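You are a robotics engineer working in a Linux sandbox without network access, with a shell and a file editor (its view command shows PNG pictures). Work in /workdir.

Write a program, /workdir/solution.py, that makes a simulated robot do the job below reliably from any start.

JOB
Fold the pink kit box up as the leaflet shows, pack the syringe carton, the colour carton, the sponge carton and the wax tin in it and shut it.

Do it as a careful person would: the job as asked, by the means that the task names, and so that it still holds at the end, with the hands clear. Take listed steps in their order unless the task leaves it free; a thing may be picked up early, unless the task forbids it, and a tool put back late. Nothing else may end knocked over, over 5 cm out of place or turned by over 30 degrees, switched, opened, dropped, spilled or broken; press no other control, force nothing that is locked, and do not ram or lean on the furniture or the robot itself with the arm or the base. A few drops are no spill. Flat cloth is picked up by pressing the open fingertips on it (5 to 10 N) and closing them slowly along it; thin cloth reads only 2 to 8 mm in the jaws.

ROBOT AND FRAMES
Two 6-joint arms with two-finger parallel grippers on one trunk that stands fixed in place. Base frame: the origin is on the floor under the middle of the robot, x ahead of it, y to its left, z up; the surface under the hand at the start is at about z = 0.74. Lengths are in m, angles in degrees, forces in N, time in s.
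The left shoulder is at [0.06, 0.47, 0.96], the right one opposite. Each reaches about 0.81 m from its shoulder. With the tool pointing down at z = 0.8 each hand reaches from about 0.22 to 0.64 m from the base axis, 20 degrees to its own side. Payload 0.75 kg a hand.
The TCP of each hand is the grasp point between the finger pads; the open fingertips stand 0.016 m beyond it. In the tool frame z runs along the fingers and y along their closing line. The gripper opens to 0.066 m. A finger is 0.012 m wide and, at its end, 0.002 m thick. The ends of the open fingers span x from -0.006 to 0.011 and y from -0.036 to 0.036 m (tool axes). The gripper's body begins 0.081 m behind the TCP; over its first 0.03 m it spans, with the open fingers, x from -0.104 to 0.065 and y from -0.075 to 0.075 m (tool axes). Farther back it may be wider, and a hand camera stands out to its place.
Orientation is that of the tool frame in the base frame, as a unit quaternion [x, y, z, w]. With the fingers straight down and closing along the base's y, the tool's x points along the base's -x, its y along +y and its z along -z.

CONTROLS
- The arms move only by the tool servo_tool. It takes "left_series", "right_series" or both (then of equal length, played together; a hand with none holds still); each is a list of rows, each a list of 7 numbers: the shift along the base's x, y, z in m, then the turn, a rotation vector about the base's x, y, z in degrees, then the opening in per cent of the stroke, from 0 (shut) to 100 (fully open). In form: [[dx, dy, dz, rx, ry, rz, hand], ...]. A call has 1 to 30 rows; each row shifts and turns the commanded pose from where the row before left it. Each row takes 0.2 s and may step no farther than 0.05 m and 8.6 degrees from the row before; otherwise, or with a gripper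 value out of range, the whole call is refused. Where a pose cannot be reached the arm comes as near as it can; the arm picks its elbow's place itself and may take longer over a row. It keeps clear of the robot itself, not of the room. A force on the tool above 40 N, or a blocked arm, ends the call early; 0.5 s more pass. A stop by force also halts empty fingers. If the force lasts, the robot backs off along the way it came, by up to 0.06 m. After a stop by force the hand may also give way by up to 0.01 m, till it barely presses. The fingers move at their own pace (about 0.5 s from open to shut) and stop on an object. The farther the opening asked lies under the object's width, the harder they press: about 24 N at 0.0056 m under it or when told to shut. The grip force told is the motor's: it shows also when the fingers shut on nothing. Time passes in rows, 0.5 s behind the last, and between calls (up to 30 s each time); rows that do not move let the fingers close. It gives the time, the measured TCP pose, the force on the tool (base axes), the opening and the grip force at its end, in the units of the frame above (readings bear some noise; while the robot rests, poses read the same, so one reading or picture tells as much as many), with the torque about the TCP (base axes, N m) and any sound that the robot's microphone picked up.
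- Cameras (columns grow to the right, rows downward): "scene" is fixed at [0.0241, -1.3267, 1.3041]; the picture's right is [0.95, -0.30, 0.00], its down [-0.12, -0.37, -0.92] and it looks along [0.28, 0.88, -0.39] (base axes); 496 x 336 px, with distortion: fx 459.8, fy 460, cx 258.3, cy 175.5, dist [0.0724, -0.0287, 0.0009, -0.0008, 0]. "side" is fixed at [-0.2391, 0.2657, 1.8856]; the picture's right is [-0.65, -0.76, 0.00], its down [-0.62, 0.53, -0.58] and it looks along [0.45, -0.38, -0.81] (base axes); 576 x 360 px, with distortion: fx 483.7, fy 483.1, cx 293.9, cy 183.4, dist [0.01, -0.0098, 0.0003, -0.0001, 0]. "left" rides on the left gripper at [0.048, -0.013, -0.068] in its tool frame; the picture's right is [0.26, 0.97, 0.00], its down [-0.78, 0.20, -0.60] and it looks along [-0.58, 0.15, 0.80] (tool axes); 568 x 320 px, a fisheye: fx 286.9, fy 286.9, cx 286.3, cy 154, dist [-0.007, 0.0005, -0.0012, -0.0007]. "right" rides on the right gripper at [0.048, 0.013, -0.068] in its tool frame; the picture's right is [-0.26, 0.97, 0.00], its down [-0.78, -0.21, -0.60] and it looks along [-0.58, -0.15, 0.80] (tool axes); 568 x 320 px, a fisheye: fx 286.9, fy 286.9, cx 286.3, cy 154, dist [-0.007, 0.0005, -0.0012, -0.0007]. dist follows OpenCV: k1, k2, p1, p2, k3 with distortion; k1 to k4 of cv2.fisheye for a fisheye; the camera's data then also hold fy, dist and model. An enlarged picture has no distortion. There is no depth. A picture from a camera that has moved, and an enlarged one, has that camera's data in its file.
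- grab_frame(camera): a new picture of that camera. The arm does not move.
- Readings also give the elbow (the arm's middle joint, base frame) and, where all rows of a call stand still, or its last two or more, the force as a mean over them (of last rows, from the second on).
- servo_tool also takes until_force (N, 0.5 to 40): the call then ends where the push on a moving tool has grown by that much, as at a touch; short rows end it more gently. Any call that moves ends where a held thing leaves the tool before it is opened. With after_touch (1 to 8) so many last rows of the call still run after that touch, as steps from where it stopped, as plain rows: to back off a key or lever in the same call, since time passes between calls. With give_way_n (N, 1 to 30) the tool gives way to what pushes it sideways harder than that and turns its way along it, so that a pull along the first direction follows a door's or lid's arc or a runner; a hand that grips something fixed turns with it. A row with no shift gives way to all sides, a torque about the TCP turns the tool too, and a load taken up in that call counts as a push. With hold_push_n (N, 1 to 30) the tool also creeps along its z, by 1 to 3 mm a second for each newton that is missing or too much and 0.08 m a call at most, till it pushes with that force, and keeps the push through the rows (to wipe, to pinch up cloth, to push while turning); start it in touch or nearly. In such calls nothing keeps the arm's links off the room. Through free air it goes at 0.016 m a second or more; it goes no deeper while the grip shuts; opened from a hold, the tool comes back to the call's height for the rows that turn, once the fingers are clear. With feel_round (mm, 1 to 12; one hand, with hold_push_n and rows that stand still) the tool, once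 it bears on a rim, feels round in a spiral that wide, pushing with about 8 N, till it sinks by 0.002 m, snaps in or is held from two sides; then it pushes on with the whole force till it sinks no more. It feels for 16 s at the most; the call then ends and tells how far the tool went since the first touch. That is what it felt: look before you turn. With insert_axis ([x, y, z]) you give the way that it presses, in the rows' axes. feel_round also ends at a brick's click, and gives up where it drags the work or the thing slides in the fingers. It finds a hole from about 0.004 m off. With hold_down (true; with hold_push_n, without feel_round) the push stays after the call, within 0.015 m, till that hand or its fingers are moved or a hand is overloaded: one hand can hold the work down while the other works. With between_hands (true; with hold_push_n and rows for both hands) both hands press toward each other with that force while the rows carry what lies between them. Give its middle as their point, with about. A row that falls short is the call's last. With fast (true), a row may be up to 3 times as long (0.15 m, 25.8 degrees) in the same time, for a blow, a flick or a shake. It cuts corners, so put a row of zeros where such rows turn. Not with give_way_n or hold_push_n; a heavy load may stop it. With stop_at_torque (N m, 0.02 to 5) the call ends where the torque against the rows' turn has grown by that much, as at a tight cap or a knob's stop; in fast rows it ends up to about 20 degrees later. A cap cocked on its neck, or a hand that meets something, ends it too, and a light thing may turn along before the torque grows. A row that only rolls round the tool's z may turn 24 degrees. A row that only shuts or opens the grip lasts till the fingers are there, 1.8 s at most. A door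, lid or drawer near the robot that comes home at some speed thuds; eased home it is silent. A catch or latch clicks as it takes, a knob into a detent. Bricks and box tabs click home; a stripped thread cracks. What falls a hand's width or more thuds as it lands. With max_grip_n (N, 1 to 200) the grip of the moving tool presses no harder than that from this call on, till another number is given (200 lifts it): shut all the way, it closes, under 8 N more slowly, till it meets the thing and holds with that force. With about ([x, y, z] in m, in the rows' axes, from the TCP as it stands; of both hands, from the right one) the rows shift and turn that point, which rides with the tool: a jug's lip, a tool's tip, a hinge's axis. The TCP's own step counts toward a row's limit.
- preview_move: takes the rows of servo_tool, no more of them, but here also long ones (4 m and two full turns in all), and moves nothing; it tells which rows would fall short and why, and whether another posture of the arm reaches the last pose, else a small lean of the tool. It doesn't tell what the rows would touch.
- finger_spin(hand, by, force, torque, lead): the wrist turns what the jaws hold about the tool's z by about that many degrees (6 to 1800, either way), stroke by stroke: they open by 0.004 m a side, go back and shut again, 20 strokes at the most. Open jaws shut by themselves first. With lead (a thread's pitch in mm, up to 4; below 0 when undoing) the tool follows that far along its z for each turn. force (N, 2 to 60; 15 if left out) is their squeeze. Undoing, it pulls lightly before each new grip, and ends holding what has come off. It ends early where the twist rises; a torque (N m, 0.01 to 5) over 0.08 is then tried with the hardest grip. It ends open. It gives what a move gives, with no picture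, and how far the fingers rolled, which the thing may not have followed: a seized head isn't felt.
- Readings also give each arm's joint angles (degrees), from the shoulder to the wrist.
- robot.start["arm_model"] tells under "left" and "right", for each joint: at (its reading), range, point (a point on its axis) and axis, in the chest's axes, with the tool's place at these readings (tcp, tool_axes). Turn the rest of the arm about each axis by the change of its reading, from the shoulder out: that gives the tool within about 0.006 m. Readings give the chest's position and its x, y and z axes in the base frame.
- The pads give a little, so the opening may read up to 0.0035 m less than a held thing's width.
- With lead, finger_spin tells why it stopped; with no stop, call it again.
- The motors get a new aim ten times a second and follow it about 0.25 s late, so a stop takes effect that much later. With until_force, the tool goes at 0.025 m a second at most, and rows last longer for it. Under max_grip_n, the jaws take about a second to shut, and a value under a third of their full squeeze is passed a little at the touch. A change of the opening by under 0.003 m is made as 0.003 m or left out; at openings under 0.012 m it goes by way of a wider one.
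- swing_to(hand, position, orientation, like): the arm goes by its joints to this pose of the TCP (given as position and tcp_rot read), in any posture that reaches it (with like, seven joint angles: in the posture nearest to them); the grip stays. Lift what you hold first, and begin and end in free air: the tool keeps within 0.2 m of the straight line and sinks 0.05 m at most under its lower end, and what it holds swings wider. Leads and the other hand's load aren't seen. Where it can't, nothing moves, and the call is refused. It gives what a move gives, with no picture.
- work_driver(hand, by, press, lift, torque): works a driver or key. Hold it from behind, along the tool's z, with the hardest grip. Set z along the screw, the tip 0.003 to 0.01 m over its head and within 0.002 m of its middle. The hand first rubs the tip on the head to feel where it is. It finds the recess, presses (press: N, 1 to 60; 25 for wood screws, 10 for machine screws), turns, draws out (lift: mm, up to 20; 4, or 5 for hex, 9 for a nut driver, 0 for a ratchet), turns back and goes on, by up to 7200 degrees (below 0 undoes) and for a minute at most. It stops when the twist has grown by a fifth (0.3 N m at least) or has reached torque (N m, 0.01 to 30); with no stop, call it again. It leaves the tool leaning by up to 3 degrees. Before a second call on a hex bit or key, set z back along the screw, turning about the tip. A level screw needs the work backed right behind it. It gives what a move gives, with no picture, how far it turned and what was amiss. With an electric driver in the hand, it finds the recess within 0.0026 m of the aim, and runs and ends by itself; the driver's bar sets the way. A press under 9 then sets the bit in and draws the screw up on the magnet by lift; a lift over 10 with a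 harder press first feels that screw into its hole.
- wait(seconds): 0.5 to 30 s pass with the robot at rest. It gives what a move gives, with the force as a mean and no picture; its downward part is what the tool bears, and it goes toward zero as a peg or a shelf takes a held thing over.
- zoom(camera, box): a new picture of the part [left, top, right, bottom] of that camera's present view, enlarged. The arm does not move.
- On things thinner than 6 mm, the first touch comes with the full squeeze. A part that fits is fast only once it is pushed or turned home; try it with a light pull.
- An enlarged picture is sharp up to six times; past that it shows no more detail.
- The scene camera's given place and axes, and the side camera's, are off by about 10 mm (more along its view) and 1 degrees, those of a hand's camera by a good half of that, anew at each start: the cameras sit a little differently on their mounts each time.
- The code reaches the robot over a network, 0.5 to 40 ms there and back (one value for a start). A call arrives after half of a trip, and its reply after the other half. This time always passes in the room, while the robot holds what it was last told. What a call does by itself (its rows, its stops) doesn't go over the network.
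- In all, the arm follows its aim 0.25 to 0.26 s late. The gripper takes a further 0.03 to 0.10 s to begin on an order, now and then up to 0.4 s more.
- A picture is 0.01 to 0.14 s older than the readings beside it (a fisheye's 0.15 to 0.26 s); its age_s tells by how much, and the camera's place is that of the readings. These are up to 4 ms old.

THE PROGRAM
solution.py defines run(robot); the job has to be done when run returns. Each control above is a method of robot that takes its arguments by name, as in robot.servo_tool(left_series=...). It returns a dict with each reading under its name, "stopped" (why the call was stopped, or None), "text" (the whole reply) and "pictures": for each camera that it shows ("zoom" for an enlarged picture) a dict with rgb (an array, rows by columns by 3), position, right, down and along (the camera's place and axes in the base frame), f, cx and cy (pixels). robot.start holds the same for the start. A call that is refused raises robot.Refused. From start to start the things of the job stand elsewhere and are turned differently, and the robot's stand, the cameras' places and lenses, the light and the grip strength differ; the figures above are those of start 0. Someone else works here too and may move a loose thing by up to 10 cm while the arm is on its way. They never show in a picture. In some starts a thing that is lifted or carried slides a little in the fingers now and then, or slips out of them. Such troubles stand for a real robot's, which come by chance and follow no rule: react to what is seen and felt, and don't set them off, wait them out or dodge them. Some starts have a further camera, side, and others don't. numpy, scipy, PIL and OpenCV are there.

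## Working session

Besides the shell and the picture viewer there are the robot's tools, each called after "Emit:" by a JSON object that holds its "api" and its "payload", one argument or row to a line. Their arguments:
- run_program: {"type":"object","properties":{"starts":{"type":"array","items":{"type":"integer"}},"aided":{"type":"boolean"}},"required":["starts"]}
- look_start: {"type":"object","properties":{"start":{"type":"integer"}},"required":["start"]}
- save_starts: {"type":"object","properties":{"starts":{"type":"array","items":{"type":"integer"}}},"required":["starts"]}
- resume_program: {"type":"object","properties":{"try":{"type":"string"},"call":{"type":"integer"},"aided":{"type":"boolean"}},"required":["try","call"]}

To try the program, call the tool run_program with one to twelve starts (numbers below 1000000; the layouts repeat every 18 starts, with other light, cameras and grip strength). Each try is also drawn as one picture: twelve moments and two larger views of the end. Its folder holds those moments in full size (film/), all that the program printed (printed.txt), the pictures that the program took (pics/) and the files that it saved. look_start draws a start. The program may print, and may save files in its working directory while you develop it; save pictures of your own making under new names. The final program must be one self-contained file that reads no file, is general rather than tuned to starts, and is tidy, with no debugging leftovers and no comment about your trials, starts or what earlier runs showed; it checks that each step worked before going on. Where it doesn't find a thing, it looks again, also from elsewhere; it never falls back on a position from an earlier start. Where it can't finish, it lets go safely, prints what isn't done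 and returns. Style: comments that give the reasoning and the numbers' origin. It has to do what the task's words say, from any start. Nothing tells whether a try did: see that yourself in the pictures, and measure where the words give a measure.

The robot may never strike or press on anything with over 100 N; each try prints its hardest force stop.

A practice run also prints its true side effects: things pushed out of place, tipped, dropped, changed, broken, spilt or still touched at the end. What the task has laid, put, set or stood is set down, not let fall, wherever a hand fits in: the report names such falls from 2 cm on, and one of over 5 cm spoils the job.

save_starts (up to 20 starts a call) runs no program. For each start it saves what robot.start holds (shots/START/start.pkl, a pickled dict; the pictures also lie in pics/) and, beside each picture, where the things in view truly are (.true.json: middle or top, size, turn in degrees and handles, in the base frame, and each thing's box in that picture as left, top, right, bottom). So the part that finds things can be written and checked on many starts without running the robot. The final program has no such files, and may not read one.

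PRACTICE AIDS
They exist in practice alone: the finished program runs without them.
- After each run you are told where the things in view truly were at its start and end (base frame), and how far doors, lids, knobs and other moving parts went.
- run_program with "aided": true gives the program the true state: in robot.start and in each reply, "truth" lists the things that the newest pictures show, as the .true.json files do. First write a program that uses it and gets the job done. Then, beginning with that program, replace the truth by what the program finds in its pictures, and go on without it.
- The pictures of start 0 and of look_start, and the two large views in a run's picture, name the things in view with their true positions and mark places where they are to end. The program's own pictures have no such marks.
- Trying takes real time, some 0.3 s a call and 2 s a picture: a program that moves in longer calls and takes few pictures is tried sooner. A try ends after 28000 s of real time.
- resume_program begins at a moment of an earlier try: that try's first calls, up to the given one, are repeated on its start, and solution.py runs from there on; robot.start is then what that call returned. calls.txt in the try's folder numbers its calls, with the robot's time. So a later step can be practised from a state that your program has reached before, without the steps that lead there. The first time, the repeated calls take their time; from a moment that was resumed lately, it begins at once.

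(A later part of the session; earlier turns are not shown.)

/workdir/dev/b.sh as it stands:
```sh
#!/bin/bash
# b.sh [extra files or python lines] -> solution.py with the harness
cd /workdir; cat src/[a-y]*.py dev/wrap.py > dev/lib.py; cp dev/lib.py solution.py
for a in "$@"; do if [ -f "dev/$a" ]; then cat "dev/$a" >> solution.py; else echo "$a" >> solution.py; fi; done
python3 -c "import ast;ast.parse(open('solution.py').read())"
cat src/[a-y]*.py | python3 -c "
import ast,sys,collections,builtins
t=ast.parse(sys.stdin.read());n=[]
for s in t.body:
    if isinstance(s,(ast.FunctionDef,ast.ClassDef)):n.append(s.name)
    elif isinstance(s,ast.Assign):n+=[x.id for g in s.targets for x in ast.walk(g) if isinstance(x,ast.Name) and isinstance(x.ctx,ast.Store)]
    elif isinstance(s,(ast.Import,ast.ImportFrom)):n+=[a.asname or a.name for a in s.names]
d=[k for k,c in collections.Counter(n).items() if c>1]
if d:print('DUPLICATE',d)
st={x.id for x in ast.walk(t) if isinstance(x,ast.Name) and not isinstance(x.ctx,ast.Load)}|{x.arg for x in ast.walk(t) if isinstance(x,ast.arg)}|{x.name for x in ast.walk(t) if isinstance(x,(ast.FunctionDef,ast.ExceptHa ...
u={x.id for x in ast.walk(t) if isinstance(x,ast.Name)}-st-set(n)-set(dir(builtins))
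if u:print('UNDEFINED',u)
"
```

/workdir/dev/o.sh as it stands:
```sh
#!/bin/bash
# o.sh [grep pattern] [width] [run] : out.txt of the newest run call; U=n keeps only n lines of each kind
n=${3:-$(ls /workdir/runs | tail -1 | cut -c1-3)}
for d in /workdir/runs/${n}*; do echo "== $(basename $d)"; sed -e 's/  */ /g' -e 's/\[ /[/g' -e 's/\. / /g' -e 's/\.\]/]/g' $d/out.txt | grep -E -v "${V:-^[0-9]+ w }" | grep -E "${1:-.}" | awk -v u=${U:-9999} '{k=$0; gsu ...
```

Emit:
{"api": "run_program", "payload": {
  "starts": [102,71,30,72,85,70],
  "aided": true
}}

```text
start 102: the program ran to its end; ended at 133 s after 69 calls; force stops 0; side effects: none; picture: runs/093_start102/film.png
truly, at the start (base frame, m): pink kit box middle [0.264, -0.184, 0.741], turned -170.0 degrees; syringe carton middle [0.368, 0.061, 0.749], turned 7.0 degrees; pink kit box inside top [0.264, -0.185, 0.743], turned -170.0 degrees; colour carton middle [0.359, 0.231, 0.749], turned 80.0 degrees; sponge carton middle [0.495, 0.06, 0.749], turned 150.0 degrees; wax tin middle [0.243, 0.14, 0.749], turned -43.0 degrees; pink kit box left side middle [0.377, -0.164, 0.741], turned to 0.0 degrees (shut 90.0, open 0.0); pink kit box left back ear middle [0.394, -0.262, 0.741], turned to 0.0 degrees (shut 90.0, open 0.0); pink kit box left front ear middle [0.36, -0.063, 0.741], turned to -0.0 degrees (shut 90.0, open 0.0); pink kit box back wall middle [0.28, -0.282, 0.741], turned to -0.0 degrees (shut 90.0, open 0.0); pink kit box front wall middle [0.247, -0.085, 0.741], turned to -0.0 degrees (shut 90.0, open 0.0); box leaflet middle [0.606, -0.316, 0.873], turned -90.0 degrees; pink kit box left lid wing middle [0.4, -0.361, 0.741], turned to 0.0 degrees (shut 90.0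, open 0.0); pink kit box wall top middle [0.242, -0.058, 0.741], turned to -0.0 degrees (shut 90.0, open 0.0); pink kit box inner wall middle [0.238, -0.032, 0.741], turned to 0.0 degrees (shut 90.0, open 0.0); pink kit box lid middle [0.296, -0.376, 0.741], turned to 0.0 degrees (shut 90.0, open 0.0)
truly, at the end (base frame, m): pink kit box middle [0.264, -0.184, 0.741], turned -170.0 degrees; syringe carton middle [0.368, 0.061, 0.749], turned 7.0 degrees; pink kit box inside top [0.264, -0.185, 0.743], turned -170.0 degrees; colour carton middle [0.359, 0.231, 0.749], turned 80.0 degrees; sponge carton middle [0.495, 0.06, 0.749], turned 150.0 degrees; wax tin middle [0.243, 0.14, 0.749], turned -43.0 degrees; pink kit box lid middle [0.296, -0.376, 0.741], turned to 0.0 degrees (shut 90.0, open 0.0); pink kit box lid flap middle [0.312, -0.465, 0.741], turned to 0.0 degrees (shut 90.0, open 0.0); pink kit box right lid wing middle [0.193, -0.397, 0.741], turned to 0.0 degrees (shut 90.0, open 0.0); pink kit box left lid wing middle [0.4, -0.361, 0.741], turned to 0.0 degrees (shut 90.0, open 0.0); pink kit box back wall middle [0.28, -0.282, 0.741], turned to -0.0 degrees (shut 90.0, open 0.0); pink kit box right back ear middle [0.167, -0.301, 0.741], turned to 0.0 degrees (shut 90.0, open 0.0); pink kit box left back ear middle [0.394, -0.262, 0.741], turned to 0.0 degrees (shut 90.0, open 0.0); pink kit box inner wall middle [0.238, -0.032, 0.741], turned to 0.0 degrees (shut 90.0, open 0.0); pink kit box right side middle [0.15, -0.203, 0.741], turned to 0.0 degrees (shut 90.0, open 0.0); pink kit box left side middle [0.377, -0.164, 0.741], turned to 0.0 degrees (shut 90.0, open 0.0)
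truly, parts that move: pink kit box left side turns from 90 (shut) to 0 (open) degrees: 0 at the start, 0 to 0 on the way, 0 at the end; pink kit box left back ear turns from 90 (shut) to 0 (open) degrees: 0 at the start, 0 to 0 on the way, 0 at the end; pink kit box left front ear turns from 90 (shut) to 0 (open) degrees: -0 at the start, -0 to -0 on the way, -0 at the end; pink kit box back wall turns from 90 (shut) to 0 (open) degrees: -0 at the start, -0 to -0 on the way, -0 at the end; pink kit box front wall turns from 90 (shut) to 0 (open) degrees: -0 at the start, -0 to -0 on the way, -0 at the end; pink kit box left lid wing turns from 90 (shut) to 0 (open) degrees: 0 at the start, 0 to 0 on the way, 0 at the end; pink kit box wall top turns from 90 (shut) to 0 (open) degrees: -0 at the start, -0 to -0 on the way, -0 at the end; pink kit box inner wall turns from 90 (shut) to 0 (open) degrees: 0 at the start, 0 to 0 on the way, 0 at the end

start 71: the program ran to its end; ended at 107 s after 50 calls; force stops 0; side effects: none; picture: runs/093_start71/film.png
truly, at the start (base frame, m): pink kit box middle [0.359, -0.292, 0.741], turned 159.0 degrees; syringe carton middle [0.407, -0.06, 0.749], turned -14.0 degrees; pink kit box inside top [0.358, -0.294, 0.743], turned 159.0 degrees; colour carton middle [0.477, 0.068, 0.749], turned -64.0 degrees; sponge carton middle [0.277, -0.072, 0.749], turned 48.0 degrees; wax tin middle [0.347, 0.085, 0.749], turned -64.0 degrees; pink kit box left side middle [0.467, -0.333, 0.741], turned to 0.0 degrees (shut 90.0, open 0.0); pink kit box left back ear middle [0.431, -0.426, 0.741], turned to 0.0 degrees (shut 90.0, open 0.0); pink kit box back wall middle [0.323, -0.386, 0.741], turned to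 -0.0 degrees (shut 90.0, open 0.0); pink kit box left front ear middle [0.503, -0.238, 0.741], turned to -0.0 degrees (shut 90.0, open 0.0); pink kit box inner wall middle [0.414, -0.149, 0.741], turned to 0.0 degrees (shut 90.0, open 0.0); pink kit box right front ear middle [0.288, -0.156, 0.741], turned to -0.0 degrees (shut 90.0, open 0.0); pink kit box front wall middle [0.395, -0.199, 0.741], turned to -0.0 degrees (shut 90.0, open 0.0); pink kit box left lid wing middle [0.387, -0.515, 0.741], turned to 0.0 degrees (shut 90.0, open 0.0); pink kit box wall top middle [0.404, -0.174, 0.741], turned to -0.0 degrees (shut 90.0, open 0.0); box leaflet middle [0.713, -0.31, 0.873], turned -89.0 degrees
truly, at the end (base frame, m): pink kit box middle [0.359, -0.292, 0.741], turned 159.0 degrees; syringe carton middle [0.407, -0.06, 0.749], turned -14.0 degrees; pink kit box inside top [0.358, -0.294, 0.743], turned 159.0 degrees; colour carton middle [0.477, 0.068, 0.749], turned -64.0 degrees; sponge carton middle [0.277, -0.072, 0.749], turned 48.0 degrees; wax tin middle [0.347, 0.085, 0.749], turned -64.0 degrees; pink kit box back wall middle [0.323, -0.386, 0.741], turned to -0.0 degrees (shut 90.0, open 0.0); pink kit box lid middle [0.29, -0.475, 0.741], turned to -0.0 degrees (shut 90.0, open 0.0); pink kit box right back ear middle [0.216, -0.345, 0.741], turned to 0.0 degrees (shut 90.0, open 0.0); pink kit box right lid wing middle [0.19, -0.44, 0.741], turned to 0.0 degrees (shut 90.0, open 0.0); pink kit box left back ear middle [0.431, -0.426, 0.741], turned to 0.0 degrees (shut 90.0, open 0.0); pink kit box right side middle [0.251, -0.251, 0.741], turned to 0.0 degrees (shut 90.0, open 0.0); pink kit box left lid wing middle [0.387, -0.515, 0.741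], turned to 0.0 degrees (shut 90.0, open 0.0); pink kit box lid flap middle [0.257, -0.559, 0.741], turned to 0.0 degrees (shut 90.0, open 0.0); pink kit box left side middle [0.467, -0.333, 0.741], turned to 0.0 degrees (shut 90.0, open 0.0); pink kit box front wall middle [0.395, -0.199, 0.741], turned to -0.0 degrees (shut 90.0, open 0.0)
truly, parts that move: pink kit box left side turns from 90 (shut) to 0 (open) degrees: 0 at the start, 0 to 0 on the way, 0 at the end; pink kit box left back ear turns from 90 (shut) to 0 (open) degrees: 0 at the start, 0 to 0 on the way, 0 at the end; pink kit box back wall turns from 90 (shut) to 0 (open) degrees: -0 at the start, -0 to -0 on the way, -0 at the end; pink kit box left front ear turns from 90 (shut) to 0 (open) degrees: -0 at the start, -0 to -0 on the way, -0 at the end; pink kit box inner wall turns from 90 (shut) to 0 (open) degrees: 0 at the start, 0 to 0 on the way, 0 at the end; pink kit box right front ear turns from 90 (shut) to 0 (open) degrees: -0 at the start, -0 to -0 on the way, -0 at the end; pink kit box front wall turns from 90 (shut) to 0 (open) degrees: -0 at the start, -0 to -0 on the way, -0 at the end; pink kit box left lid wing turns from 90 (shut) to 0 (open) degrees: 0 at the start, 0 to 0 on the way, 0 at the end

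start 30: the program ran to its end; ended at 139 s after 72 calls; force stops 0; side effects: none; picture: runs/093_start30/film.png
truly, at the start (base frame, m): pink kit box middle [0.264, -0.184, 0.741], turned -170.0 degrees; syringe carton middle [0.368, 0.061, 0.749], turned 7.0 degrees; pink kit box inside top [0.264, -0.185, 0.743], turned -170.0 degrees; colour carton middle [0.359, 0.231, 0.749], turned 80.0 degrees; sponge carton middle [0.495, 0.06, 0.749], turned 150.0 degrees; wax tin middle [0.243, 0.14, 0.749], turned -43.0 degrees; pink kit box inner wall middle [0.238, -0.032, 0.741], turned to 0.0 degrees (shut 90.0, open 0.0); pink kit box left front ear middle [0.36, -0.063, 0.741], turned to -0.0 degrees (shut 90.0, open 0.0); pink kit box wall top middle [0.242, -0.058, 0.741], turned to -0.0 degrees (shut 90.0, open 0.0); pink kit box left side middle [0.377, -0.164, 0.741], turned to 0.0 degrees (shut 90.0, open 0.0); pink kit box front wall middle [0.247, -0.085, 0.741], turned to -0.0 degrees (shut 90.0, open 0.0); pink kit box back wall middle [0.28, -0.282, 0.741], turned to -0.0 degrees (shut 90.0, open 0.0); pink kit box left back ear middle [0.394, -0.262, 0.741], turned to 0.0 degrees (shut 90.0, open 0.0); pink kit box right side middle [0.15, -0.203, 0.741], turned to 0.0 degrees (shut 90.0, open 0.0); pink kit box right back ear middle [0.167, -0.301, 0.741], turned to 0.0 degrees (shut 90.0, open 0.0); pink kit box lid middle [0.296, -0.376, 0.741], turned to 0.0 degrees (shut 90.0, open 0.0)
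truly, at the end (base frame, m): pink kit box middle [0.264, -0.184, 0.741], turned -170.0 degrees; syringe carton middle [0.368, 0.061, 0.749], turned 7.0 degrees; pink kit box inside top [0.264, -0.185, 0.743], turned -170.0 degrees; colour carton middle [0.359, 0.231, 0.749], turned 80.0 degrees; sponge carton middle [0.495, 0.06, 0.749], turned 150.0 degrees; wax tin middle [0.243, 0.14, 0.749], turned -43.0 degrees; pink kit box lid middle [0.296, -0.376, 0.741], turned to 0.0 degrees (shut 90.0, open 0.0); pink kit box lid flap middle [0.312, -0.465, 0.741], turned to 0.0 degrees (shut 90.0, open 0.0); pink kit box right lid wing middle [0.193, -0.397, 0.741], turned to 0.0 degrees (shut 90.0, open 0.0); pink kit box left lid wing middle [0.4, -0.361, 0.741], turned to 0.0 degrees (shut 90.0, open 0.0); pink kit box back wall middle [0.28, -0.282, 0.741], turned to -0.0 degrees (shut 90.0, open 0.0); pink kit box right back ear middle [0.167, -0.301, 0.741], turned to 0.0 degrees (shut 90.0, open 0.0); pink kit box left back ear middle [0.394, -0.262, 0.741], turned to 0.0 degrees (shut 90.0, open 0.0); pink kit box inner wall middle [0.238, -0.032, 0.741], turned to 0.0 degrees (shut 90.0, open 0.0); pink kit box right side middle [0.15, -0.203, 0.741], turned to 0.0 degrees (shut 90.0, open 0.0); pink kit box left side middle [0.377, -0.164, 0.741], turned to 0.0 degrees (shut 90.0, open 0.0)
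truly, parts that move: pink kit box inner wall turns from 90 (shut) to 0 (open) degrees: 0 at the start, 0 to 0 on the way, 0 at the end; pink kit box left front ear turns from 90 (shut) to 0 (open) degrees: -0 at the start, -0 to -0 on the way, -0 at the end; pink kit box wall top turns from 90 (shut) to 0 (open) degrees: -0 at the start, -0 to -0 on the way, -0 at the end; pink kit box left side turns from 90 (shut) to 0 (open) degrees: 0 at the start, 0 to 0 on the way, 0 at the end; pink kit box front wall turns from 90 (shut) to 0 (open) degrees: -0 at the start, -0 to -0 on the way, -0 at the end; pink kit box back wall turns from 90 (shut) to 0 (open) degrees: -0 at the start, -0 to -0 on the way, -0 at the end; pink kit box left back ear turns from 90 (shut) to 0 (open) degrees: 0 at the start, 0 to 0 on the way, 0 at the end; pink kit box right side turns from 90 (shut) to 0 (open) degrees: 0 at the start, 0 to 0 on the way, 0 at the end

start 72: the program ran to its end; ended at 171 s after 90 calls; force stops 0; side effects: none; picture: runs/093_start72/film.png
truly, at the start (base frame, m): pink kit box middle [0.414, -0.265, 0.741], turned 159.0 degrees; syringe carton middle [0.275, 0.139, 0.749], turned 4.0 degrees; pink kit box inside top [0.413, -0.266, 0.743], turned 159.0 degrees; colour carton middle [0.263, -0.035, 0.749], turned 113.0 degrees; sponge carton middle [0.529, -0.023, 0.749], turned -40.0 degrees; wax tin middle [0.409, -0.023, 0.749], turned 118.0 degrees; pink kit box back wall middle [0.378, -0.358, 0.741], turned to -0.0 degrees (shut 90.0, open 0.0); pink kit box right back ear middle [0.271, -0.317, 0.741], turned to 0.0 degrees (shut 90.0, open 0.0); pink kit box right side middle [0.306, -0.224, 0.741], turned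 to 0.0 degrees (shut 90.0, open 0.0); pink kit box lid middle [0.344, -0.447, 0.741], turned to 0.0 degrees (shut 90.0, open 0.0); pink kit box right lid wing middle [0.245, -0.413, 0.741], turned to 0.0 degrees (shut 90.0, open 0.0); pink kit box front wall middle [0.45, -0.171, 0.741], turned to -0.0 degrees (shut 90.0, open 0.0); pink kit box left back ear middle [0.486, -0.399, 0.741], turned to 0.0 degrees (shut 90.0, open 0.0); pink kit box left side middle [0.521, -0.306, 0.741], turned to 0.0 degrees (shut 90.0, open 0.0); pink kit box right front ear middle [0.343, -0.128, 0.741], turned to -0.0 degrees (shut 90.0, open 0.0); pink kit box wall top middle [0.459, -0.146, 0.741], turned to -0.0 degrees (shut 90.0, open 0.0)
truly, at the end (base frame, m): pink kit box middle [0.414, -0.265, 0.741], turned 159.0 degrees; syringe carton middle [0.275, 0.139, 0.749], turned 4.0 degrees; pink kit box inside top [0.413, -0.266, 0.743], turned 159.0 degrees; colour carton middle [0.263, -0.035, 0.749], turned 113.0 degrees; sponge carton middle [0.529, -0.023, 0.749], turned -40.0 degrees; wax tin middle [0.409, -0.023, 0.749], turned 118.0 degrees; pink kit box right lid wing middle [0.245, -0.413, 0.741], turned to 0.0 degrees (shut 90.0, open 0.0); pink kit box lid middle [0.344, -0.447, 0.741], turned to 0.0 degrees (shut 90.0, open 0.0); pink kit box right front ear middle [0.343, -0.128, 0.741], turned to -0.0 degrees (shut 90.0, open 0.0); pink kit box right back ear middle [0.271, -0.317, 0.741], turned to 0.0 degrees (shut 90.0, open 0.0); pink kit box back wall middle [0.378, -0.358, 0.741], turned to -0.0 degrees (shut 90.0, open 0.0); pink kit box lid flap middle [0.312, -0.532, 0.741], turned to 0.0 degrees (shut 90.0, open 0.0); pink kit box left lid wing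 middle [0.441, -0.487, 0.741], turned to 0.0 degrees (shut 90.0, open 0.0); pink kit box right side middle [0.306, -0.224, 0.741], turned to 0.0 degrees (shut 90.0, open 0.0); pink kit box left back ear middle [0.486, -0.399, 0.741], turned to 0.0 degrees (shut 90.0, open 0.0); pink kit box inner wall middle [0.469, -0.121, 0.741], turned to 0.0 degrees (shut 90.0, open 0.0)
truly, parts that move: pink kit box back wall turns from 90 (shut) to 0 (open) degrees: -0 at the start, -0 to -0 on the way, -0 at the end; pink kit box right back ear turns from 90 (shut) to 0 (open) degrees: 0 at the start, 0 to 0 on the way, 0 at the end; pink kit box right side turns from 90 (shut) to 0 (open) degrees: 0 at the start, 0 to 0 on the way, 0 at the end; pink kit box lid turns from 90 (shut) to 0 (open) degrees: 0 at the start, 0 to 0 on the way, 0 at the end; pink kit box right lid wing turns from 90 (shut) to 0 (open) degrees: 0 at the start, 0 to 0 on the way, 0 at the end; pink kit box front wall turns from 90 (shut) to 0 (open) degrees: -0 at the start, -0 to -0 on the way, -0 at the end; pink kit box left back ear turns from 90 (shut) to 0 (open) degrees: 0 at the start, 0 to 0 on the way, 0 at the end; pink kit box left side turns from 90 (shut) to 0 (open) degrees: 0 at the start, 0 to 0 on the way, 0 at the end

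start 85: the program ran to its end; ended at 169 s after 90 calls; force stops 0; side effects: none; picture: runs/093_start85/film.png
truly, at the start (base frame, m): pink kit box middle [0.32, -0.265, 0.741], turned 175.0 degrees; syringe carton middle [0.494, -0.053, 0.749], turned -146.0 degrees; pink kit box inside top [0.32, -0.267, 0.743], turned 175.0 degrees; colour carton middle [0.322, -0.03, 0.749], turned -94.0 degrees; sponge carton middle [0.246, 0.02, 0.749], turned -150.0 degrees; wax tin middle [0.384, 0.056, 0.749], turned 152.0 degrees; pink kit box inner wall middle [0.333, -0.112, 0.741], turned to 0.0 degrees (shut 90.0, open 0.0); pink kit box left side middle [0.435, -0.275, 0.741], turned to 0.0 degrees (shut 90.0, open 0.0); pink kit box wall top middle [0.331, -0.138, 0.741], turned to -0.0 degrees (shut 90.0, open 0.0); pink kit box left back ear middle [0.427, -0.374, 0.741], turned to 0.0 degrees (shut 90.0, open 0.0); pink kit box back wall middle [0.312, -0.365, 0.741], turned to -0.0 degrees (shut 90.0, open 0.0); pink kit box front wall middle [0.329, -0.165, 0.741], turned to -0.0 degrees (shut 90.0, open 0.0); pink kit box left front ear middle [0.444, -0.173, 0.741], turned to -0.0 degrees (shut 90.0, open 0.0); pink kit box right front ear middle [0.214, -0.154, 0.741], turned to -0.0 degrees (shut 90.0, open 0.0); pink kit box left lid wing middle [0.409, -0.471, 0.741], turned to 0.0 degrees (shut 90.0, open 0.0); pink kit box right side middle [0.206, -0.256, 0.741], turned to 0.0 degrees (shut 90.0, open 0.0)
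truly, at the end (base frame, m): pink kit box middle [0.32, -0.265, 0.741], turned 175.0 degrees; syringe carton middle [0.494, -0.053, 0.749], turned -146.0 degrees; pink kit box inside top [0.32, -0.267, 0.743], turned 175.0 degrees; colour carton middle [0.322, -0.03, 0.749], turned -94.0 degrees; sponge carton middle [0.246, 0.02, 0.749], turned -150.0 degrees; wax tin middle [0.384, 0.056, 0.749], turned 152.0 degrees; pink kit box back wall middle [0.312, -0.365, 0.741], turned to -0.0 degrees (shut 90.0, open 0.0); pink kit box lid middle [0.304, -0.46, 0.741], turned to 0.0 degrees (shut 90.0, open 0.0); pink kit box right back ear middle [0.198, -0.355, 0.741], turned to 0.0 degrees (shut 90.0, open 0.0); pink kit box right lid wing middle [0.2, -0.454, 0.741], turned to 0.0 degrees (shut 90.0, open 0.0); pink kit box right front ear middle [0.214, -0.154, 0.741], turned to -0.0 degrees (shut 90.0, open 0.0); pink kit box left lid wing middle [0.409, -0.471, 0.741], turned to 0.0 degrees (shut 90.0, open 0.0); pink kit box left back ear middle [0.427, -0.374, 0.741], turned to 0.0 degrees (shut 90.0, open 0.0); pink kit box lid flap middle [0.297, -0.55, 0.741], turned to 0.0 degrees (shut 90.0, open 0.0); pink kit box inner wall middle [0.333, -0.112, 0.741], turned to 0.0 degrees (shut 90.0, open 0.0); pink kit box right side middle [0.206, -0.256, 0.741], turned to 0.0 degrees (shut 90.0, open 0.0)
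truly, parts that move: pink kit box inner wall turns from 90 (shut) to 0 (open) degrees: 0 at the start, 0 to 0 on the way, 0 at the end; pink kit box left side turns from 90 (shut) to 0 (open) degrees: 0 at the start, 0 to 0 on the way, 0 at the end; pink kit box wall top turns from 90 (shut) to 0 (open) degrees: -0 at the start, -0 to -0 on the way, -0 at the end; pink kit box left back ear turns from 90 (shut) to 0 (open) degrees: 0 at the start, 0 to 0 on the way, 0 at the end; pink kit box back wall turns from 90 (shut) to 0 (open) degrees: -0 at the start, -0 to -0 on the way, -0 at the end; pink kit box front wall turns from 90 (shut) to 0 (open) degrees: -0 at the start, -0 to -0 on the way, -0 at the end; pink kit box left front ear turns from 90 (shut) to 0 (open) degrees: -0 at the start, -0 to -0 on the way, -0 at the end; pink kit box right front ear turns from 90 (shut) to 0 (open) degrees: -0 at the start, -0 to -0 on the way, -0 at the end

start 70: the program ran to its end; ended at 99 s after 49 calls; force stops 0; side effects: none; picture: runs/093_start70/film.png
truly, at the start (base frame, m): pink kit box middle [0.519, -0.245, 0.741], turned -173.0 degrees; syringe carton middle [0.361, 0.03, 0.749], turned -85.0 degrees; pink kit box inside top [0.519, -0.246, 0.743], turned -173.0 degrees; colour carton middle [0.587, 0.065, 0.749], turned -157.0 degrees; sponge carton middle [0.269, -0.155, 0.749], turned 130.0 degrees; wax tin middle [0.245, 0.058, 0.749], turned -98.0 degrees; pink kit box right side middle [0.404, -0.258, 0.741], turned to 0.0 degrees (shut 90.0, open 0.0); pink kit box right back ear middle [0.416, -0.357, 0.741], turned to 0.0 degrees (shut 90.0, open 0.0); pink kit box right front ear middle [0.393, -0.156,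 0.741], turned to -0.0 degrees (shut 90.0, open 0.0); pink kit box back wall middle [0.53, -0.344, 0.741], turned to -0.0 degrees (shut 90.0, open 0.0); pink kit box front wall middle [0.507, -0.145, 0.741], turned to -0.0 degrees (shut 90.0, open 0.0); pink kit box wall top middle [0.504, -0.118, 0.741], turned to -0.0 degrees (shut 90.0, open 0.0); pink kit box right lid wing middle [0.437, -0.454, 0.741], turned to 0.0 degrees (shut 90.0, open 0.0); pink kit box inner wall middle [0.501, -0.092, 0.741], turned to 0.0 degrees (shut 90.0, open 0.0); pink kit box lid middle [0.541, -0.439, 0.741], turned to 0.0 degrees (shut 90.0, open 0.0); pink kit box left side middle [0.633, -0.232, 0.741], turned to 0.0 degrees (shut 90.0, open 0.0)
truly, at the end (base frame, m): pink kit box middle [0.519, -0.245, 0.741], turned -173.0 degrees; syringe carton middle [0.361, 0.03, 0.749], turned -85.0 degrees; pink kit box inside top [0.519, -0.246, 0.743], turned -173.0 degrees; colour carton middle [0.587, 0.065, 0.749], turned -157.0 degrees; sponge carton middle [0.269, -0.155, 0.749], turned 130.0 degrees; wax tin middle [0.245, 0.058, 0.749], turned -98.0 degrees; pink kit box right back ear middle [0.416, -0.357, 0.741], turned to 0.0 degrees (shut 90.0, open 0.0); pink kit box right lid wing middle [0.437, -0.454, 0.741], turned to 0.0 degrees (shut 90.0, open 0.0); pink kit box right side middle [0.404, -0.258, 0.741], turned to 0.0 degrees (shut 90.0, open 0.0); pink kit box back wall middle [0.53, -0.344, 0.741], turned to -0.0 degrees (shut 90.0, open 0.0); pink kit box lid middle [0.541, -0.439, 0.741], turned to 0.0 degrees (shut 90.0, open 0.0); pink kit box right front ear middle [0.393, -0.156, 0.741], turned to -0.0 degrees (shut 90.0, open 0.0); pink kit box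 lid flap middle [0.551, -0.529, 0.741], turned to 0.0 degrees (shut 90.0, open 0.0); pink kit box front wall middle [0.507, -0.145, 0.741], turned to -0.0 degrees (shut 90.0, open 0.0); pink kit box left lid wing middle [0.646, -0.43, 0.741], turned to 0.0 degrees (shut 90.0, open 0.0); pink kit box left back ear middle [0.644, -0.331, 0.741], turned to 0.0 degrees (shut 90.0, open 0.0)
truly, parts that move: pink kit box right side turns from 90 (shut) to 0 (open) degrees: 0 at the start, 0 to 0 on the way, 0 at the end; pink kit box right back ear turns from 90 (shut) to 0 (open) degrees: 0 at the start, 0 to 0 on the way, 0 at the end; pink kit box right front ear turns from 90 (shut) to 0 (open) degrees: -0 at the start, -0 to -0 on the way, -0 at the end; pink kit box back wall turns from 90 (shut) to 0 (open) degrees: -0 at the start, -0 to -0 on the way, -0 at the end; pink kit box front wall turns from 90 (shut) to 0 (open) degrees: -0 at the start, -0 to -0 on the way, -0 at the end; pink kit box wall top turns from 90 (shut) to 0 (open) degrees: -0 at the start, -0 to -0 on the way, -0 at the end; pink kit box right lid wing turns from 90 (shut) to 0 (open) degrees: 0 at the start, 0 to 0 on the way, 0 at the end; pink kit box inner wall turns from 90 (shut) to 0 (open) degrees: 0 at the start, 0 to 0 on the way, 0 at the end
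```

```bash
cd /workdir/dev; ./o.sh 'TROUBLE|EXC|survey box|!' 200
```

```text
== 093_start102
69 survey box [261 -186 9] err [-3.2 -1.9 -0.9] leaflet [501 -304 90] n=15
== 093_start30
38 ! servo_tool left hand out of reach, approached as fa:row 15 (row 15: the arm would meet the robot's body; short by 0.007 m and 0.0 degrees)
72 survey box [262 -186 9] err [-2.6 -1.9 -1 ] leaflet [502 -305 90] n=15
== 093_start70
49 survey box [514 -244 6] err [-5.1 1.3 -0.5] leaflet [654 -248 92] n=16
== 093_start71
50 survey box [352 -296 -21] err [-5.4 -6.2 -0.1] leaflet [608 -327 92] n=15
== 093_start72
90 survey box [407 -260 -20] err [-8.6 2.2 0.9] leaflet [607 -320 101] n=16
== 093_start85
90 survey box [323 -264 -5] err [2.5 1.4 0.4] leaflet [565 -360 86] n=16
```

```bash
cd /workdir; dev/b.sh; cat src/[a-y]*.py > solution.py; cp solution.py dev/final_1.py; wc -l solution.py; python3 -c "import ast;ast.parse(open('solution.py').read())"; grep -n -i -E "truth|pickle|open\(|trial|layout|debug|TODO|\bruns?\b.*show|start [0-9]" solution.py | head; sed -n 1,45p solution.py; ls runs | sed 's/.*start//' | sort -n | uniq | tr '\n' ' '
```

```text
2497 solution.py
"""Folds the pink kit box as its leaflet shows, packs the four things in it and shuts it.

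Lengths are in mm, angles in degrees, forces in N. The world frame is the base frame with z = 0 on
the table top. The box frame has its origin under the middle of the box's base, u across the box
away from the robot, v toward the front wall (the robot's left) and z up.

The arms are read several degrees wrong, so the program first calibrates them on the flat blank,
whose outline is known, and from then on follows the box and every crease with the hand cameras.
"""
import copy
import itertools
import re
from contextlib import suppress
from functools import cached_property

import cv2
import numpy as np
from scipy.ndimage import map_coordinates
from scipy.optimize import least_squares
from scipy.spatial import cKDTree
from scipy.spatial.transform import Rotation

X, Y, Z = np.eye(3)
inv, norm = np.linalg.inv, np.linalg.norm
TABLE = 740.0  # height of the table top in the base frame, from the task


class Trouble(Exception):
    """A step did not work out. It is tried again from what the cameras then show."""


# ---------------------------------------------------------------------------------------- geometry

def unit(deg):
    return np.stack([np.cos(np.radians(deg)), np.sin(np.radians(deg))], -1)


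def heading(v):
    return np.degrees(np.arctan2(v[..., 1], v[..., 0]))


def wrap(deg, period=360):
    return (deg + period / 2) % period - period / 2


0 1 2 3 4 5 6 7 8 10 11 12 13 14 16 18 20 21 22 23 25 27 28 29 30 31 32 33 35 36 37 42 43 44 46 47 48 49 52 53 54 55 56 57 58 59 60 61 62 63 64 65 66 67 70 71 72 81 84 85 99 102 
```

Emit:
{"api": "run_program", "payload": {
  "starts": [200,201,202,203,204,205,206,207,208,209,210,211]
}}

```text
start 200: the program ran to its end; ended at 1918 s after 750 calls; force stops 3, the hardest at 42 N; side effects: none; picture: runs/094_start200/film.png
truly, at the start (base frame, m): pink kit box middle [0.343, -0.167, 0.741], turned -150.0 degrees; syringe carton middle [0.519, 0.048, 0.749], turned -4.0 degrees; pink kit box inside top [0.343, -0.168, 0.743], turned -150.0 degrees; colour carton middle [0.516, 0.186, 0.749], turned -10.0 degrees; sponge carton middle [0.302, 0.185, 0.749], turned 41.0 degrees; wax tin middle [0.332, 0.087, 0.749], turned 174.0 degrees; pink kit box front wall middle [0.292, -0.08, 0.741], turned to -0.0 degrees (shut 90.0, open 0.0); pink kit box wall top middle [0.278, -0.057, 0.741], turned to -0.0 degrees (shut 90.0, open 0.0); pink kit box inner wall middle [0.265, -0.034, 0.741], turned to 0.0 degrees (shut 90.0, open 0.0); pink kit box right front ear middle [0.192, -0.136, 0.741], turned to -0.0 degrees (shut 90.0, open 0.0); pink kit box right side middle [0.243, -0.225, 0.741], turned to 0.0 degrees (shut 90.0, open 0.0); pink kit box left front ear middle [0.39, -0.02, 0.741], turned to -0.0 degrees (shut 90.0, open 0.0); pink kit box left side middle [0.442, -0.108, 0.741], turned to 0.0 degrees (shut 90.0, open 0.0); pink kit box back wall middle [0.393, -0.253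, 0.741], turned to -0.0 degrees (shut 90.0, open 0.0); pink kit box right back ear middle [0.294, -0.311, 0.741], turned to 0.0 degrees (shut 90.0, open 0.0); pink kit box left back ear middle [0.492, -0.195, 0.741], turned to 0.0 degrees (shut 90.0, open 0.0)
truly, at the end (base frame, m): pink kit box middle [0.406, -0.053, 0.742], turned -179.0 degrees; syringe carton middle [0.615, 0.301, 0.749], turned -90.0 degrees; pink kit box inside top [0.406, -0.054, 0.743], turned -179.0 degrees; colour carton middle [0.555, 0.186, 0.749], turned 120.0 degrees; sponge carton middle [0.267, 0.218, 0.749], turned 1.0 degrees; wax tin middle [0.276, 0.303, 0.749], turned 23.0 degrees; pink kit box lid flap middle [0.408, -0.338, 0.742], turned to 0.0 degrees (shut 90.0, open 0.0); pink kit box right lid wing middle [0.303, -0.252, 0.742], turned to 0.1 degrees (shut 90.0, open 0.0); pink kit box lid middle [0.407, -0.248, 0.741], turned to 0.0 degrees (shut 90.0, open 0.0); pink kit box inner wall middle [0.404, 0.086, 0.776], turned to 51.6 degrees (shut 90.0, open 0.0); pink kit box right back ear middle [0.336, -0.127, 0.77], turned to 89.0 degrees (shut 90.0, open 0.0); pink kit box left lid wing middle [0.512, -0.25, 0.742], turned to 0.1 degrees (shut 90.0, open 0.0); pink kit box back wall middle [0.407, -0.153, 0.742], turned to -0.0 degrees (shut 90.0, open 0.0); pink kit box wall top middle [0.405, 0.073, 0.754], turned to -1.6 degrees (shut 90.0, open 0.0); pink kit box right front ear middle [0.337, 0.023, 0.771], turned to 84.9 degrees (shut 90.0, open 0.0); pink kit box left back ear middle [0.48, -0.126, 0.772], turned to 89.4 degrees (shut 90.0, open 0.0)
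truly, parts that move: pink kit box front wall turns from 90 (shut) to 0 (open) degrees: -0 at the start, -0.1 to 97.5 on the way, 14.5 at the end; pink kit box wall top turns from 90 (shut) to 0 (open) degrees: -0 at the start, -3.4 to 15 on the way, -1.6 at the end; pink kit box inner wall turns from 90 (shut) to 0 (open) degrees: 0 at the start, 0 to 109.7 on the way, 51.6 at the end; pink kit box right front ear turns from 90 (shut) to 0 (open) degrees: -0 at the start, -22.5 to 153.2 on the way, 84.9 at the end; pink kit box right side turns from 90 (shut) to 0 (open) degrees: 0 at the start, 0 to 145.8 on the way, 77.5 at the end; pink kit box left front ear turns from 90 (shut) to 0 (open) degrees: -0 at the start, -0 to 145.6 on the way, 86.3 at the end; pink kit box left side turns from 90 (shut) to 0 (open) degrees: 0 at the start, 0 to 122.6 on the way, 72.3 at the end; pink kit box back wall turns from 90 (shut) to 0 (open) degrees: -0 at the start, -0.6 to 0.4 on the way, -0 at the end
roll front: the right arm was stopped: stopped in row 4 (right hand): the arm was blocked (hand on the other arm); the commanded pose is now the measured one
roll front: the left arm was stopped: stopped in row 5 (left hand): the force on the tool passed its limit at 41 N (the readings are from after the stop); the commanded pose is now the measured one
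roll front: the left arm was stopped: stopped in row 4 (left hand): the force on the tool passed its limit at 40 N (the readings are from after the stop); the commanded pose is now the measured one
roll front: the left camera did not make out the inner wall
Not done: locking the front wall, folding the wings and the flap, packing the things, shutting the lid.

start 201: the program ran to its end; ended at 2864 s after 1047 calls; force stops 1, the hardest at 41 N; side effects: none; picture: runs/094_start201/film.png
truly, at the start (base frame, m): pink kit box middle [0.436, -0.136, 0.741], turned 171.0 degrees; syringe carton middle [0.522, 0.236, 0.749], turned -140.0 degrees; pink kit box inside top [0.436, -0.138, 0.743], turned 171.0 degrees; colour carton middle [0.411, 0.23, 0.749], turned 2.0 degrees; sponge carton middle [0.37, 0.134, 0.749], turned 133.0 degrees; wax tin middle [0.267, 0.235, 0.749], turned 0.0 degrees; pink kit box right front ear middle [0.338, -0.018, 0.741], turned to -0.0 degrees (shut 90.0, open 0.0); pink kit box right side middle [0.323, -0.119, 0.741], turned to 0.0 degrees (shut 90.0, open 0.0); pink kit box inner wall middle [0.46, 0.015, 0.741], turned to 0.0 degrees (shut 90.0, open 0.0); pink kit box wall top middle [0.456, -0.011, 0.741], turned to -0.0 degrees (shut 90.0, open 0.0); pink kit box right back ear middle [0.307, -0.217, 0.741], turned to 0.0 degrees (shut 90.0, open 0.0); pink kit box front wall middle [0.452, -0.037, 0.741], turned to -0.0 degrees (shut 90.0, open 0.0); pink kit box back wall middle [0.421, -0.236, 0.741], turned to -0.0 degrees (shut 90.0, open 0.0); pink kit box right lid wing middle [0.302, -0.316, 0.741], turned to 0.0 degrees (shut 90.0, open 0.0); pink kit box left front ear middle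 [0.566, -0.053, 0.741], turned to -0.0 degrees (shut 90.0, open 0.0); pink kit box lid middle [0.406, -0.329, 0.741], turned to 0.0 degrees (shut 90.0, open 0.0)
truly, at the end (base frame, m): pink kit box middle [0.362, 0.05, 0.741], turned -175.0 degrees; syringe carton middle [0.365, -0.003, 0.752], turned -176.0 degrees; pink kit box inside top [0.362, 0.049, 0.743], turned -175.0 degrees; colour carton middle [0.359, 0.071, 0.752], turned -85.0 degrees; sponge carton middle [0.414, 0.065, 0.752], turned 94.0 degrees; pink kit box wall top middle [0.356, 0.124, 0.789], turned to 88.2 degrees (shut 90.0, open 0.0); pink kit box right front ear middle [0.294, 0.118, 0.765], turned to 89.6 degrees (shut 90.0, open 0.0); pink kit box front wall middle [0.355, 0.127, 0.765], turned to 89.4 degrees (shut 90.0, open 0.0); pink kit box lid flap middle [0.356, 0.115, 0.771], turned to 87.5 degrees (shut 90.0, open 0.0); pink kit box inner wall middle [0.356, 0.12, 0.766], turned to 90.9 degrees (shut 90.0, open 0.0); pink kit box left front ear middle [0.417, 0.129, 0.765], turned to 89.6 degrees (shut 90.0, open 0.0); pink kit box lid middle [0.362, 0.043, 0.789], turned to 92.0 degrees (shut 90.0, open 0.0); pink kit box right lid wing middle [0.277, 0.039, 0.772], turned to 94.6 degrees (shut 90.0, open 0.0); pink kit box right side middle [0.271, 0.043, 0.765], turned to 90.5 degrees (shut 90.0, open 0.0); pink kit box left lid wing middle [0.447, 0.053, 0.772], turned to 94.0 degrees (shut 90.0, open 0.0); pink kit box left side middle [0.453, 0.058, 0.765], turned to 90.5 degrees (shut 90.0, open 0.0)
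truly, parts that move: pink kit box right front ear turns from 90 (shut) to 0 (open) degrees: -0 at the start, -27.8 to 150.3 on the way, 89.6 at the end; pink kit box right side turns from 90 (shut) to 0 (open) degrees: 0 at the start, 0 to 147.6 on the way, 90.5 at the end; pink kit box inner wall turns from 90 (shut) to 0 (open) degrees: 0 at the start, -0.1 to 139.4 on the way, 90.9 at the end; pink kit box wall top turns from 90 (shut) to 0 (open) degrees: -0 at the start, -0.7 to 90.4 on the way, 88.2 at the end; pink kit box right back ear turns from 90 (shut) to 0 (open) degrees: 0 at the start, -27.8 to 152.4 on the way, 89.4 at the end; pink kit box front wall turns from 90 (shut) to 0 (open) degrees: -0 at the start, -0.1 to 91.7 on the way, 89.4 at the end; pink kit box back wall turns from 90 (shut) to 0 (open) degrees: -0 at the start, -0.9 to 90.6 on the way, 87.3 at the end; pink kit box right lid wing turns from 90 (shut) to 0 (open) degrees: 0 at the start, 0 to 158.7 on the way, 94.6 at the end
The box is packed and shut.

start 202: the program ran to its end; ended at 2769 s after 1023 calls; force stops 0; side effects: none; picture: runs/094_start202/film.png
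truly, at the start (base frame, m): pink kit box middle [0.4, -0.085, 0.741], turned 175.0 degrees; syringe carton middle [0.437, 0.173, 0.749], turned -162.0 degrees; pink kit box inside top [0.4, -0.087, 0.743], turned 175.0 degrees; colour carton middle [0.324, 0.275, 0.749], turned -94.0 degrees; sponge carton middle [0.541, 0.097, 0.749], turned -90.0 degrees; wax tin middle [0.625, 0.196, 0.749], turned 97.0 degrees; pink kit box right side middle [0.285, -0.075, 0.741], turned to 0.0 degrees (shut 90.0, open 0.0); pink kit box right front ear middle [0.295, 0.027, 0.741], turned to -0.0 degrees (shut 90.0, open 0.0); pink kit box right back ear middle [0.277, -0.174, 0.741], turned to 0.0 degrees (shut 90.0, open 0.0); pink kit box front wall middle [0.409, 0.014, 0.741], turned to -0.0 degrees (shut 90.0, open 0.0); pink kit box wall top middle [0.412, 0.041, 0.741], turned to -0.0 degrees (shut 90.0, open 0.0); pink kit box back wall middle [0.391, -0.185, 0.741], turned to -0.0 degrees (shut 90.0, open 0.0); pink kit box inner wall middle [0.414, 0.068, 0.741], turned to 0.0 degrees (shut 90.0, open 0.0); pink kit box right lid wing middle [0.278, -0.274, 0.741], turned to 0.0 degrees (shut 90.0, open 0.0); pink kit box left side middle [0.515, -0.096, 0.741], turned to 0.0 degrees (shut 90.0, open 0.0); pink kit box lid middle [0.383, -0.28, 0.741], turned to 0.0 degrees (shut 90.0, open 0.0)
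truly, at the end (base frame, m): pink kit box middle [0.362, 0.055, 0.741], turned -172.0 degrees; syringe carton middle [0.37, 0.006, 0.752], turned -172.0 degrees; pink kit box inside top [0.363, 0.053, 0.743], turned -172.0 degrees; colour carton middle [0.363, 0.075, 0.752], turned 98.0 degrees; sponge carton middle [0.415, 0.071, 0.752], turned 96.0 degrees; wax tin middle [0.311, 0.064, 0.752], turned 159.0 degrees; pink kit box wall top middle [0.353, 0.128, 0.789], turned to 87.4 degrees (shut 90.0, open 0.0); pink kit box front wall middle [0.352, 0.131, 0.765], turned to 89.4 degrees (shut 90.0, open 0.0); pink kit box right front ear middle [0.291, 0.119, 0.765], turned to 89.6 degrees (shut 90.0, open 0.0); pink kit box lid flap middle [0.354, 0.119, 0.773], turned to 87.9 degrees (shut 90.0, open 0.0); pink kit box inner wall middle [0.353, 0.124, 0.766], turned to 91.7 degrees (shut 90.0, open 0.0); pink kit box left front ear middle [0.414, 0.136, 0.765], turned to 89.6 degrees (shut 90.0, open 0.0); pink kit box lid middle [0.363, 0.048, 0.79], turned to 91.4 degrees (shut 90.0, open 0.0); pink kit box right lid wing middle [0.278, 0.04, 0.772], turned to 94.2 degrees (shut 90.0, open 0.0); pink kit box right side middle [0.272, 0.043, 0.765], turned to 90.5 degrees (shut 90.0, open 0.0); pink kit box left lid wing middle [0.448, 0.063, 0.772], turned to 95.3 degrees (shut 90.0, open 0.0)
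truly, parts that move: pink kit box right side turns from 90 (shut) to 0 (open) degrees: 0 at the start, 0 to 148 on the way, 90.5 at the end; pink kit box right front ear turns from 90 (shut) to 0 (open) degrees: -0 at the start, -27.8 to 152.3 on the way, 89.6 at the end; pink kit box right back ear turns from 90 (shut) to 0 (open) degrees: 0 at the start, -27.8 to 156 on the way, 89.4 at the end; pink kit box front wall turns from 90 (shut) to 0 (open) degrees: -0 at the start, -0.1 to 91.7 on the way, 89.4 at the end; pink kit box wall top turns from 90 (shut) to 0 (open) degrees: -0 at the start, -0.1 to 89.5 on the way, 87.4 at the end; pink kit box back wall turns from 90 (shut) to 0 (open) degrees: -0 at the start, -0.9 to 90.6 on the way, 87.2 at the end; pink kit box inner wall turns from 90 (shut) to 0 (open) degrees: 0 at the start, 0 to 139.5 on the way, 91.7 at the end; pink kit box right lid wing turns from 90 (shut) to 0 (open) degrees: 0 at the start, 0 to 157.8 on the way, 94.2 at the end
The box is packed and shut.

start 203: the program ran to its end; ended at 2754 s after 1014 calls; force stops 0; side effects: none; picture: runs/094_start203/film.png
truly, at the start (base frame, m): pink kit box middle [0.352, -0.11, 0.741], turned 172.0 degrees; syringe carton middle [0.505, 0.079, 0.749], turned -15.0 degrees; pink kit box inside top [0.351, -0.112, 0.743], turned 172.0 degrees; colour carton middle [0.57, 0.313, 0.749], turned 44.0 degrees; sponge carton middle [0.475, 0.195, 0.749], turned 152.0 degrees; wax tin middle [0.378, 0.189, 0.749], turned 168.0 degrees; pink kit box front wall middle [0.366, -0.011, 0.741], turned to -0.0 degrees (shut 90.0, open 0.0); pink kit box right side middle [0.238, -0.093, 0.741], turned to 0.0 degrees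 (shut 90.0, open 0.0); pink kit box wall top middle [0.37, 0.016, 0.741], turned to -0.0 degrees (shut 90.0, open 0.0); pink kit box back wall middle [0.337, -0.209, 0.741], turned to -0.0 degrees (shut 90.0, open 0.0); pink kit box left side middle [0.466, -0.127, 0.741], turned to 0.0 degrees (shut 90.0, open 0.0); pink kit box right front ear middle [0.253, 0.008, 0.741], turned to -0.0 degrees (shut 90.0, open 0.0); pink kit box inner wall middle [0.374, 0.042, 0.741], turned to 0.0 degrees (shut 90.0, open 0.0); pink kit box left front ear middle [0.48, -0.026, 0.741], turned to -0.0 degrees (shut 90.0, open 0.0); pink kit box right back ear middle [0.223, -0.192, 0.741], turned to 0.0 degrees (shut 90.0, open 0.0); pink kit box left back ear middle [0.451, -0.226, 0.741], turned to 0.0 degrees (shut 90.0, open 0.0)
truly, at the end (base frame, m): pink kit box middle [0.359, 0.039, 0.741], turned -180.0 degrees; syringe carton middle [0.364, -0.014, 0.752], turned 180.0 degrees; pink kit box inside top [0.359, 0.037, 0.743], turned -180.0 degrees; colour carton middle [0.358, 0.055, 0.752], turned -89.0 degrees; sponge carton middle [0.414, 0.047, 0.752], turned 90.0 degrees; wax tin middle [0.309, 0.051, 0.752], turned -87.0 degrees; pink kit box wall top middle [0.359, 0.113, 0.789], turned to 88.5 degrees (shut 90.0, open 0.0); pink kit box right front ear middle [0.297, 0.112, 0.765], turned to 89.6 degrees (shut 90.0, open 0.0); pink kit box front wall middle [0.359, 0.116, 0.765], turned to 89.4 degrees (shut 90.0, open 0.0); pink kit box lid flap middle [0.359, 0.104, 0.773], turned to 87.9 degrees (shut 90.0, open 0.0); pink kit box inner wall middle [0.359, 0.109, 0.766], turned to 90.6 degrees (shut 90.0, open 0.0); pink kit box left front ear middle [0.421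, 0.113, 0.765], turned to 89.6 degrees (shut 90.0, open 0.0); pink kit box lid middle [0.359, 0.032, 0.79], turned to 91.5 degrees (shut 90.0, open 0.0); pink kit box right lid wing middle [0.273, 0.035, 0.772], turned to 94.8 degrees (shut 90.0, open 0.0); pink kit box right side middle [0.268, 0.039, 0.765], turned to 90.6 degrees (shut 90.0, open 0.0); pink kit box left lid wing middle [0.445, 0.036, 0.772], turned to 92.8 degrees (shut 90.0, open 0.0)
truly, parts that move: pink kit box front wall turns from 90 (shut) to 0 (open) degrees: -0 at the start, -0.1 to 91.2 on the way, 89.4 at the end; pink kit box right side turns from 90 (shut) to 0 (open) degrees: 0 at the start, 0 to 146.7 on the way, 90.6 at the end; pink kit box wall top turns from 90 (shut) to 0 (open) degrees: -0 at the start, -0.7 to 90.5 on the way, 88.5 at the end; pink kit box back wall turns from 90 (shut) to 0 (open) degrees: -0 at the start, -0.9 to 90.5 on the way, 87.2 at the end; pink kit box left side turns from 90 (shut) to 0 (open) degrees: 0 at the start, 0 to 147.3 on the way, 90.7 at the end; pink kit box right front ear turns from 90 (shut) to 0 (open) degrees: -0 at the start, -25 to 153.8 on the way, 89.6 at the end; pink kit box inner wall turns from 90 (shut) to 0 (open) degrees: 0 at the start, 0 to 139.4 on the way, 90.6 at the end; pink kit box left front ear turns from 90 (shut) to 0 (open) degrees: -0 at the start, -26.7 to 147.8 on the way, 89.6 at the end
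The box is packed and shut.

start 204: the program ran to its end; ended at 3138 s after 1146 calls; force stops 1, the hardest at 44 N; side effects: none; picture: runs/094_start204/film.png
truly, at the start (base frame, m): pink kit box middle [0.42, -0.225, 0.741], turned -150.0 degrees; syringe carton middle [0.459, 0.181, 0.749], turned 141.0 degrees; pink kit box inside top [0.42, -0.226, 0.743], turned -150.0 degrees; colour carton middle [0.569, 0.007, 0.749], turned 97.0 degrees; sponge carton middle [0.289, 0.169, 0.749], turned 165.0 degrees; wax tin middle [0.373, 0.028, 0.749], turned -28.0 degrees; pink kit box back wall middle [0.47, -0.312, 0.741], turned to -0.0 degrees (shut 90.0, open 0.0); pink kit box right back ear middle [0.371, -0.369, 0.741], turned to 0.0 degrees (shut 90.0, open 0.0); pink kit box lid middle [0.518, -0.394, 0.741], turned to 0.0 degrees (shut 90.0, open 0.0); pink kit box left back ear middle [0.569, -0.253, 0.741], turned to 0.0 degrees (shut 90.0, open 0.0); pink kit box right side middle [0.32, -0.283, 0.741], turned to 0.0 degrees (shut 90.0, open 0.0); pink kit box left side middle [0.519, -0.167, 0.741], turned to 0.0 degrees (shut 90.0, open 0.0); pink kit box right lid wing middle [0.429, -0.449, 0.741], turned to 0.0 degrees (shut 90.0, open 0.0); pink kit box left lid wing middle [0.61, -0.343, 0.741], turned to 0.0 degrees (shut 90.0, open 0.0); pink kit box front wall middle [0.369, -0.138, 0.741], turned to -0.0 degrees (shut 90.0, open 0.0); pink kit box wall top middle [0.355, -0.115, 0.741], turned to -0.0 degrees (shut 90.0, open 0.0)
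truly, at the end (base frame, m): pink kit box middle [0.346, 0.045, 0.741], turned -180.0 degrees; syringe carton middle [0.346, -0.006, 0.752], turned -179.0 degrees; pink kit box inside top [0.346, 0.043, 0.743], turned -180.0 degrees; colour carton middle [0.347, 0.064, 0.752], turned 90.0 degrees; sponge carton middle [0.398, 0.054, 0.752], turned -90.0 degrees; wax tin middle [0.291, 0.054, 0.752], turned -179.0 degrees; pink kit box wall top middle [0.346, 0.119, 0.789], turned to 88.2 degrees (shut 90.0, open 0.0); pink kit box right front ear middle [0.284, 0.118, 0.765], turned to 89.6 degrees (shut 90.0, open 0.0); pink kit box front wall middle [0.346, 0.122, 0.765], turned to 89.4 degrees (shut 90.0, open 0.0); pink kit box inner wall middle [0.346, 0.115, 0.766], turned to 90.9 degrees (shut 90.0, open 0.0); pink kit box lid flap middle [0.346, 0.11, 0.77], turned to 87.2 degrees (shut 90.0, open 0.0); pink kit box left front ear middle [0.408, 0.119, 0.765], turned to 89.6 degrees (shut 90.0, open 0.0); pink kit box lid middle [0.346, 0.038, 0.789], turned to 92.4 degrees (shut 90.0, open 0.0); pink kit box right lid wing middle [0.261, 0.041, 0.771], turned to 94.0 degrees (shut 90.0, open 0.0); pink kit box right side middle [0.255, 0.045, 0.765], turned to 89.9 degrees (shut 90.0, open 0.0); pink kit box left lid wing middle [0.432, 0.041, 0.771], turned to 95.7 degrees (shut 90.0, open 0.0)
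truly, parts that move: pink kit box back wall turns from 90 (shut) to 0 (open) degrees: -0 at the start, -0.6 to 90.6 on the way, 87.3 at the end; pink kit box right back ear turns from 90 (shut) to 0 (open) degrees: 0 at the start, -27.8 to 153.1 on the way, 89.4 at the end; pink kit box lid turns from 90 (shut) to 0 (open) degrees: 0 at the start, -0.7 to 92.4 on the way, 92.4 at the end; pink kit box left back ear turns from 90 (shut) to 0 (open) degrees: 0 at the start, -27.1 to 153.3 on the way, 89.4 at the end; pink kit box right side turns from 90 (shut) to 0 (open) degrees: 0 at the start, 0 to 148 on the way, 89.9 at the end; pink kit box left side turns from 90 (shut) to 0 (open) degrees: 0 at the start, 0 to 147.3 on the way, 89.7 at the end; pink kit box right lid wing turns from 90 (shut) to 0 (open) degrees: 0 at the start, 0 to 157.2 on the way, 94 at the end; pink kit box left lid wing turns from 90 (shut) to 0 (open) degrees: 0 at the start, 0 to 160.6 on the way, 95.7 at the end
The box is packed and shut.

start 205: the program ran to its end; ended at 3066 s after 1144 calls; force stops 0; side effects: none; picture: runs/094_start205/film.png
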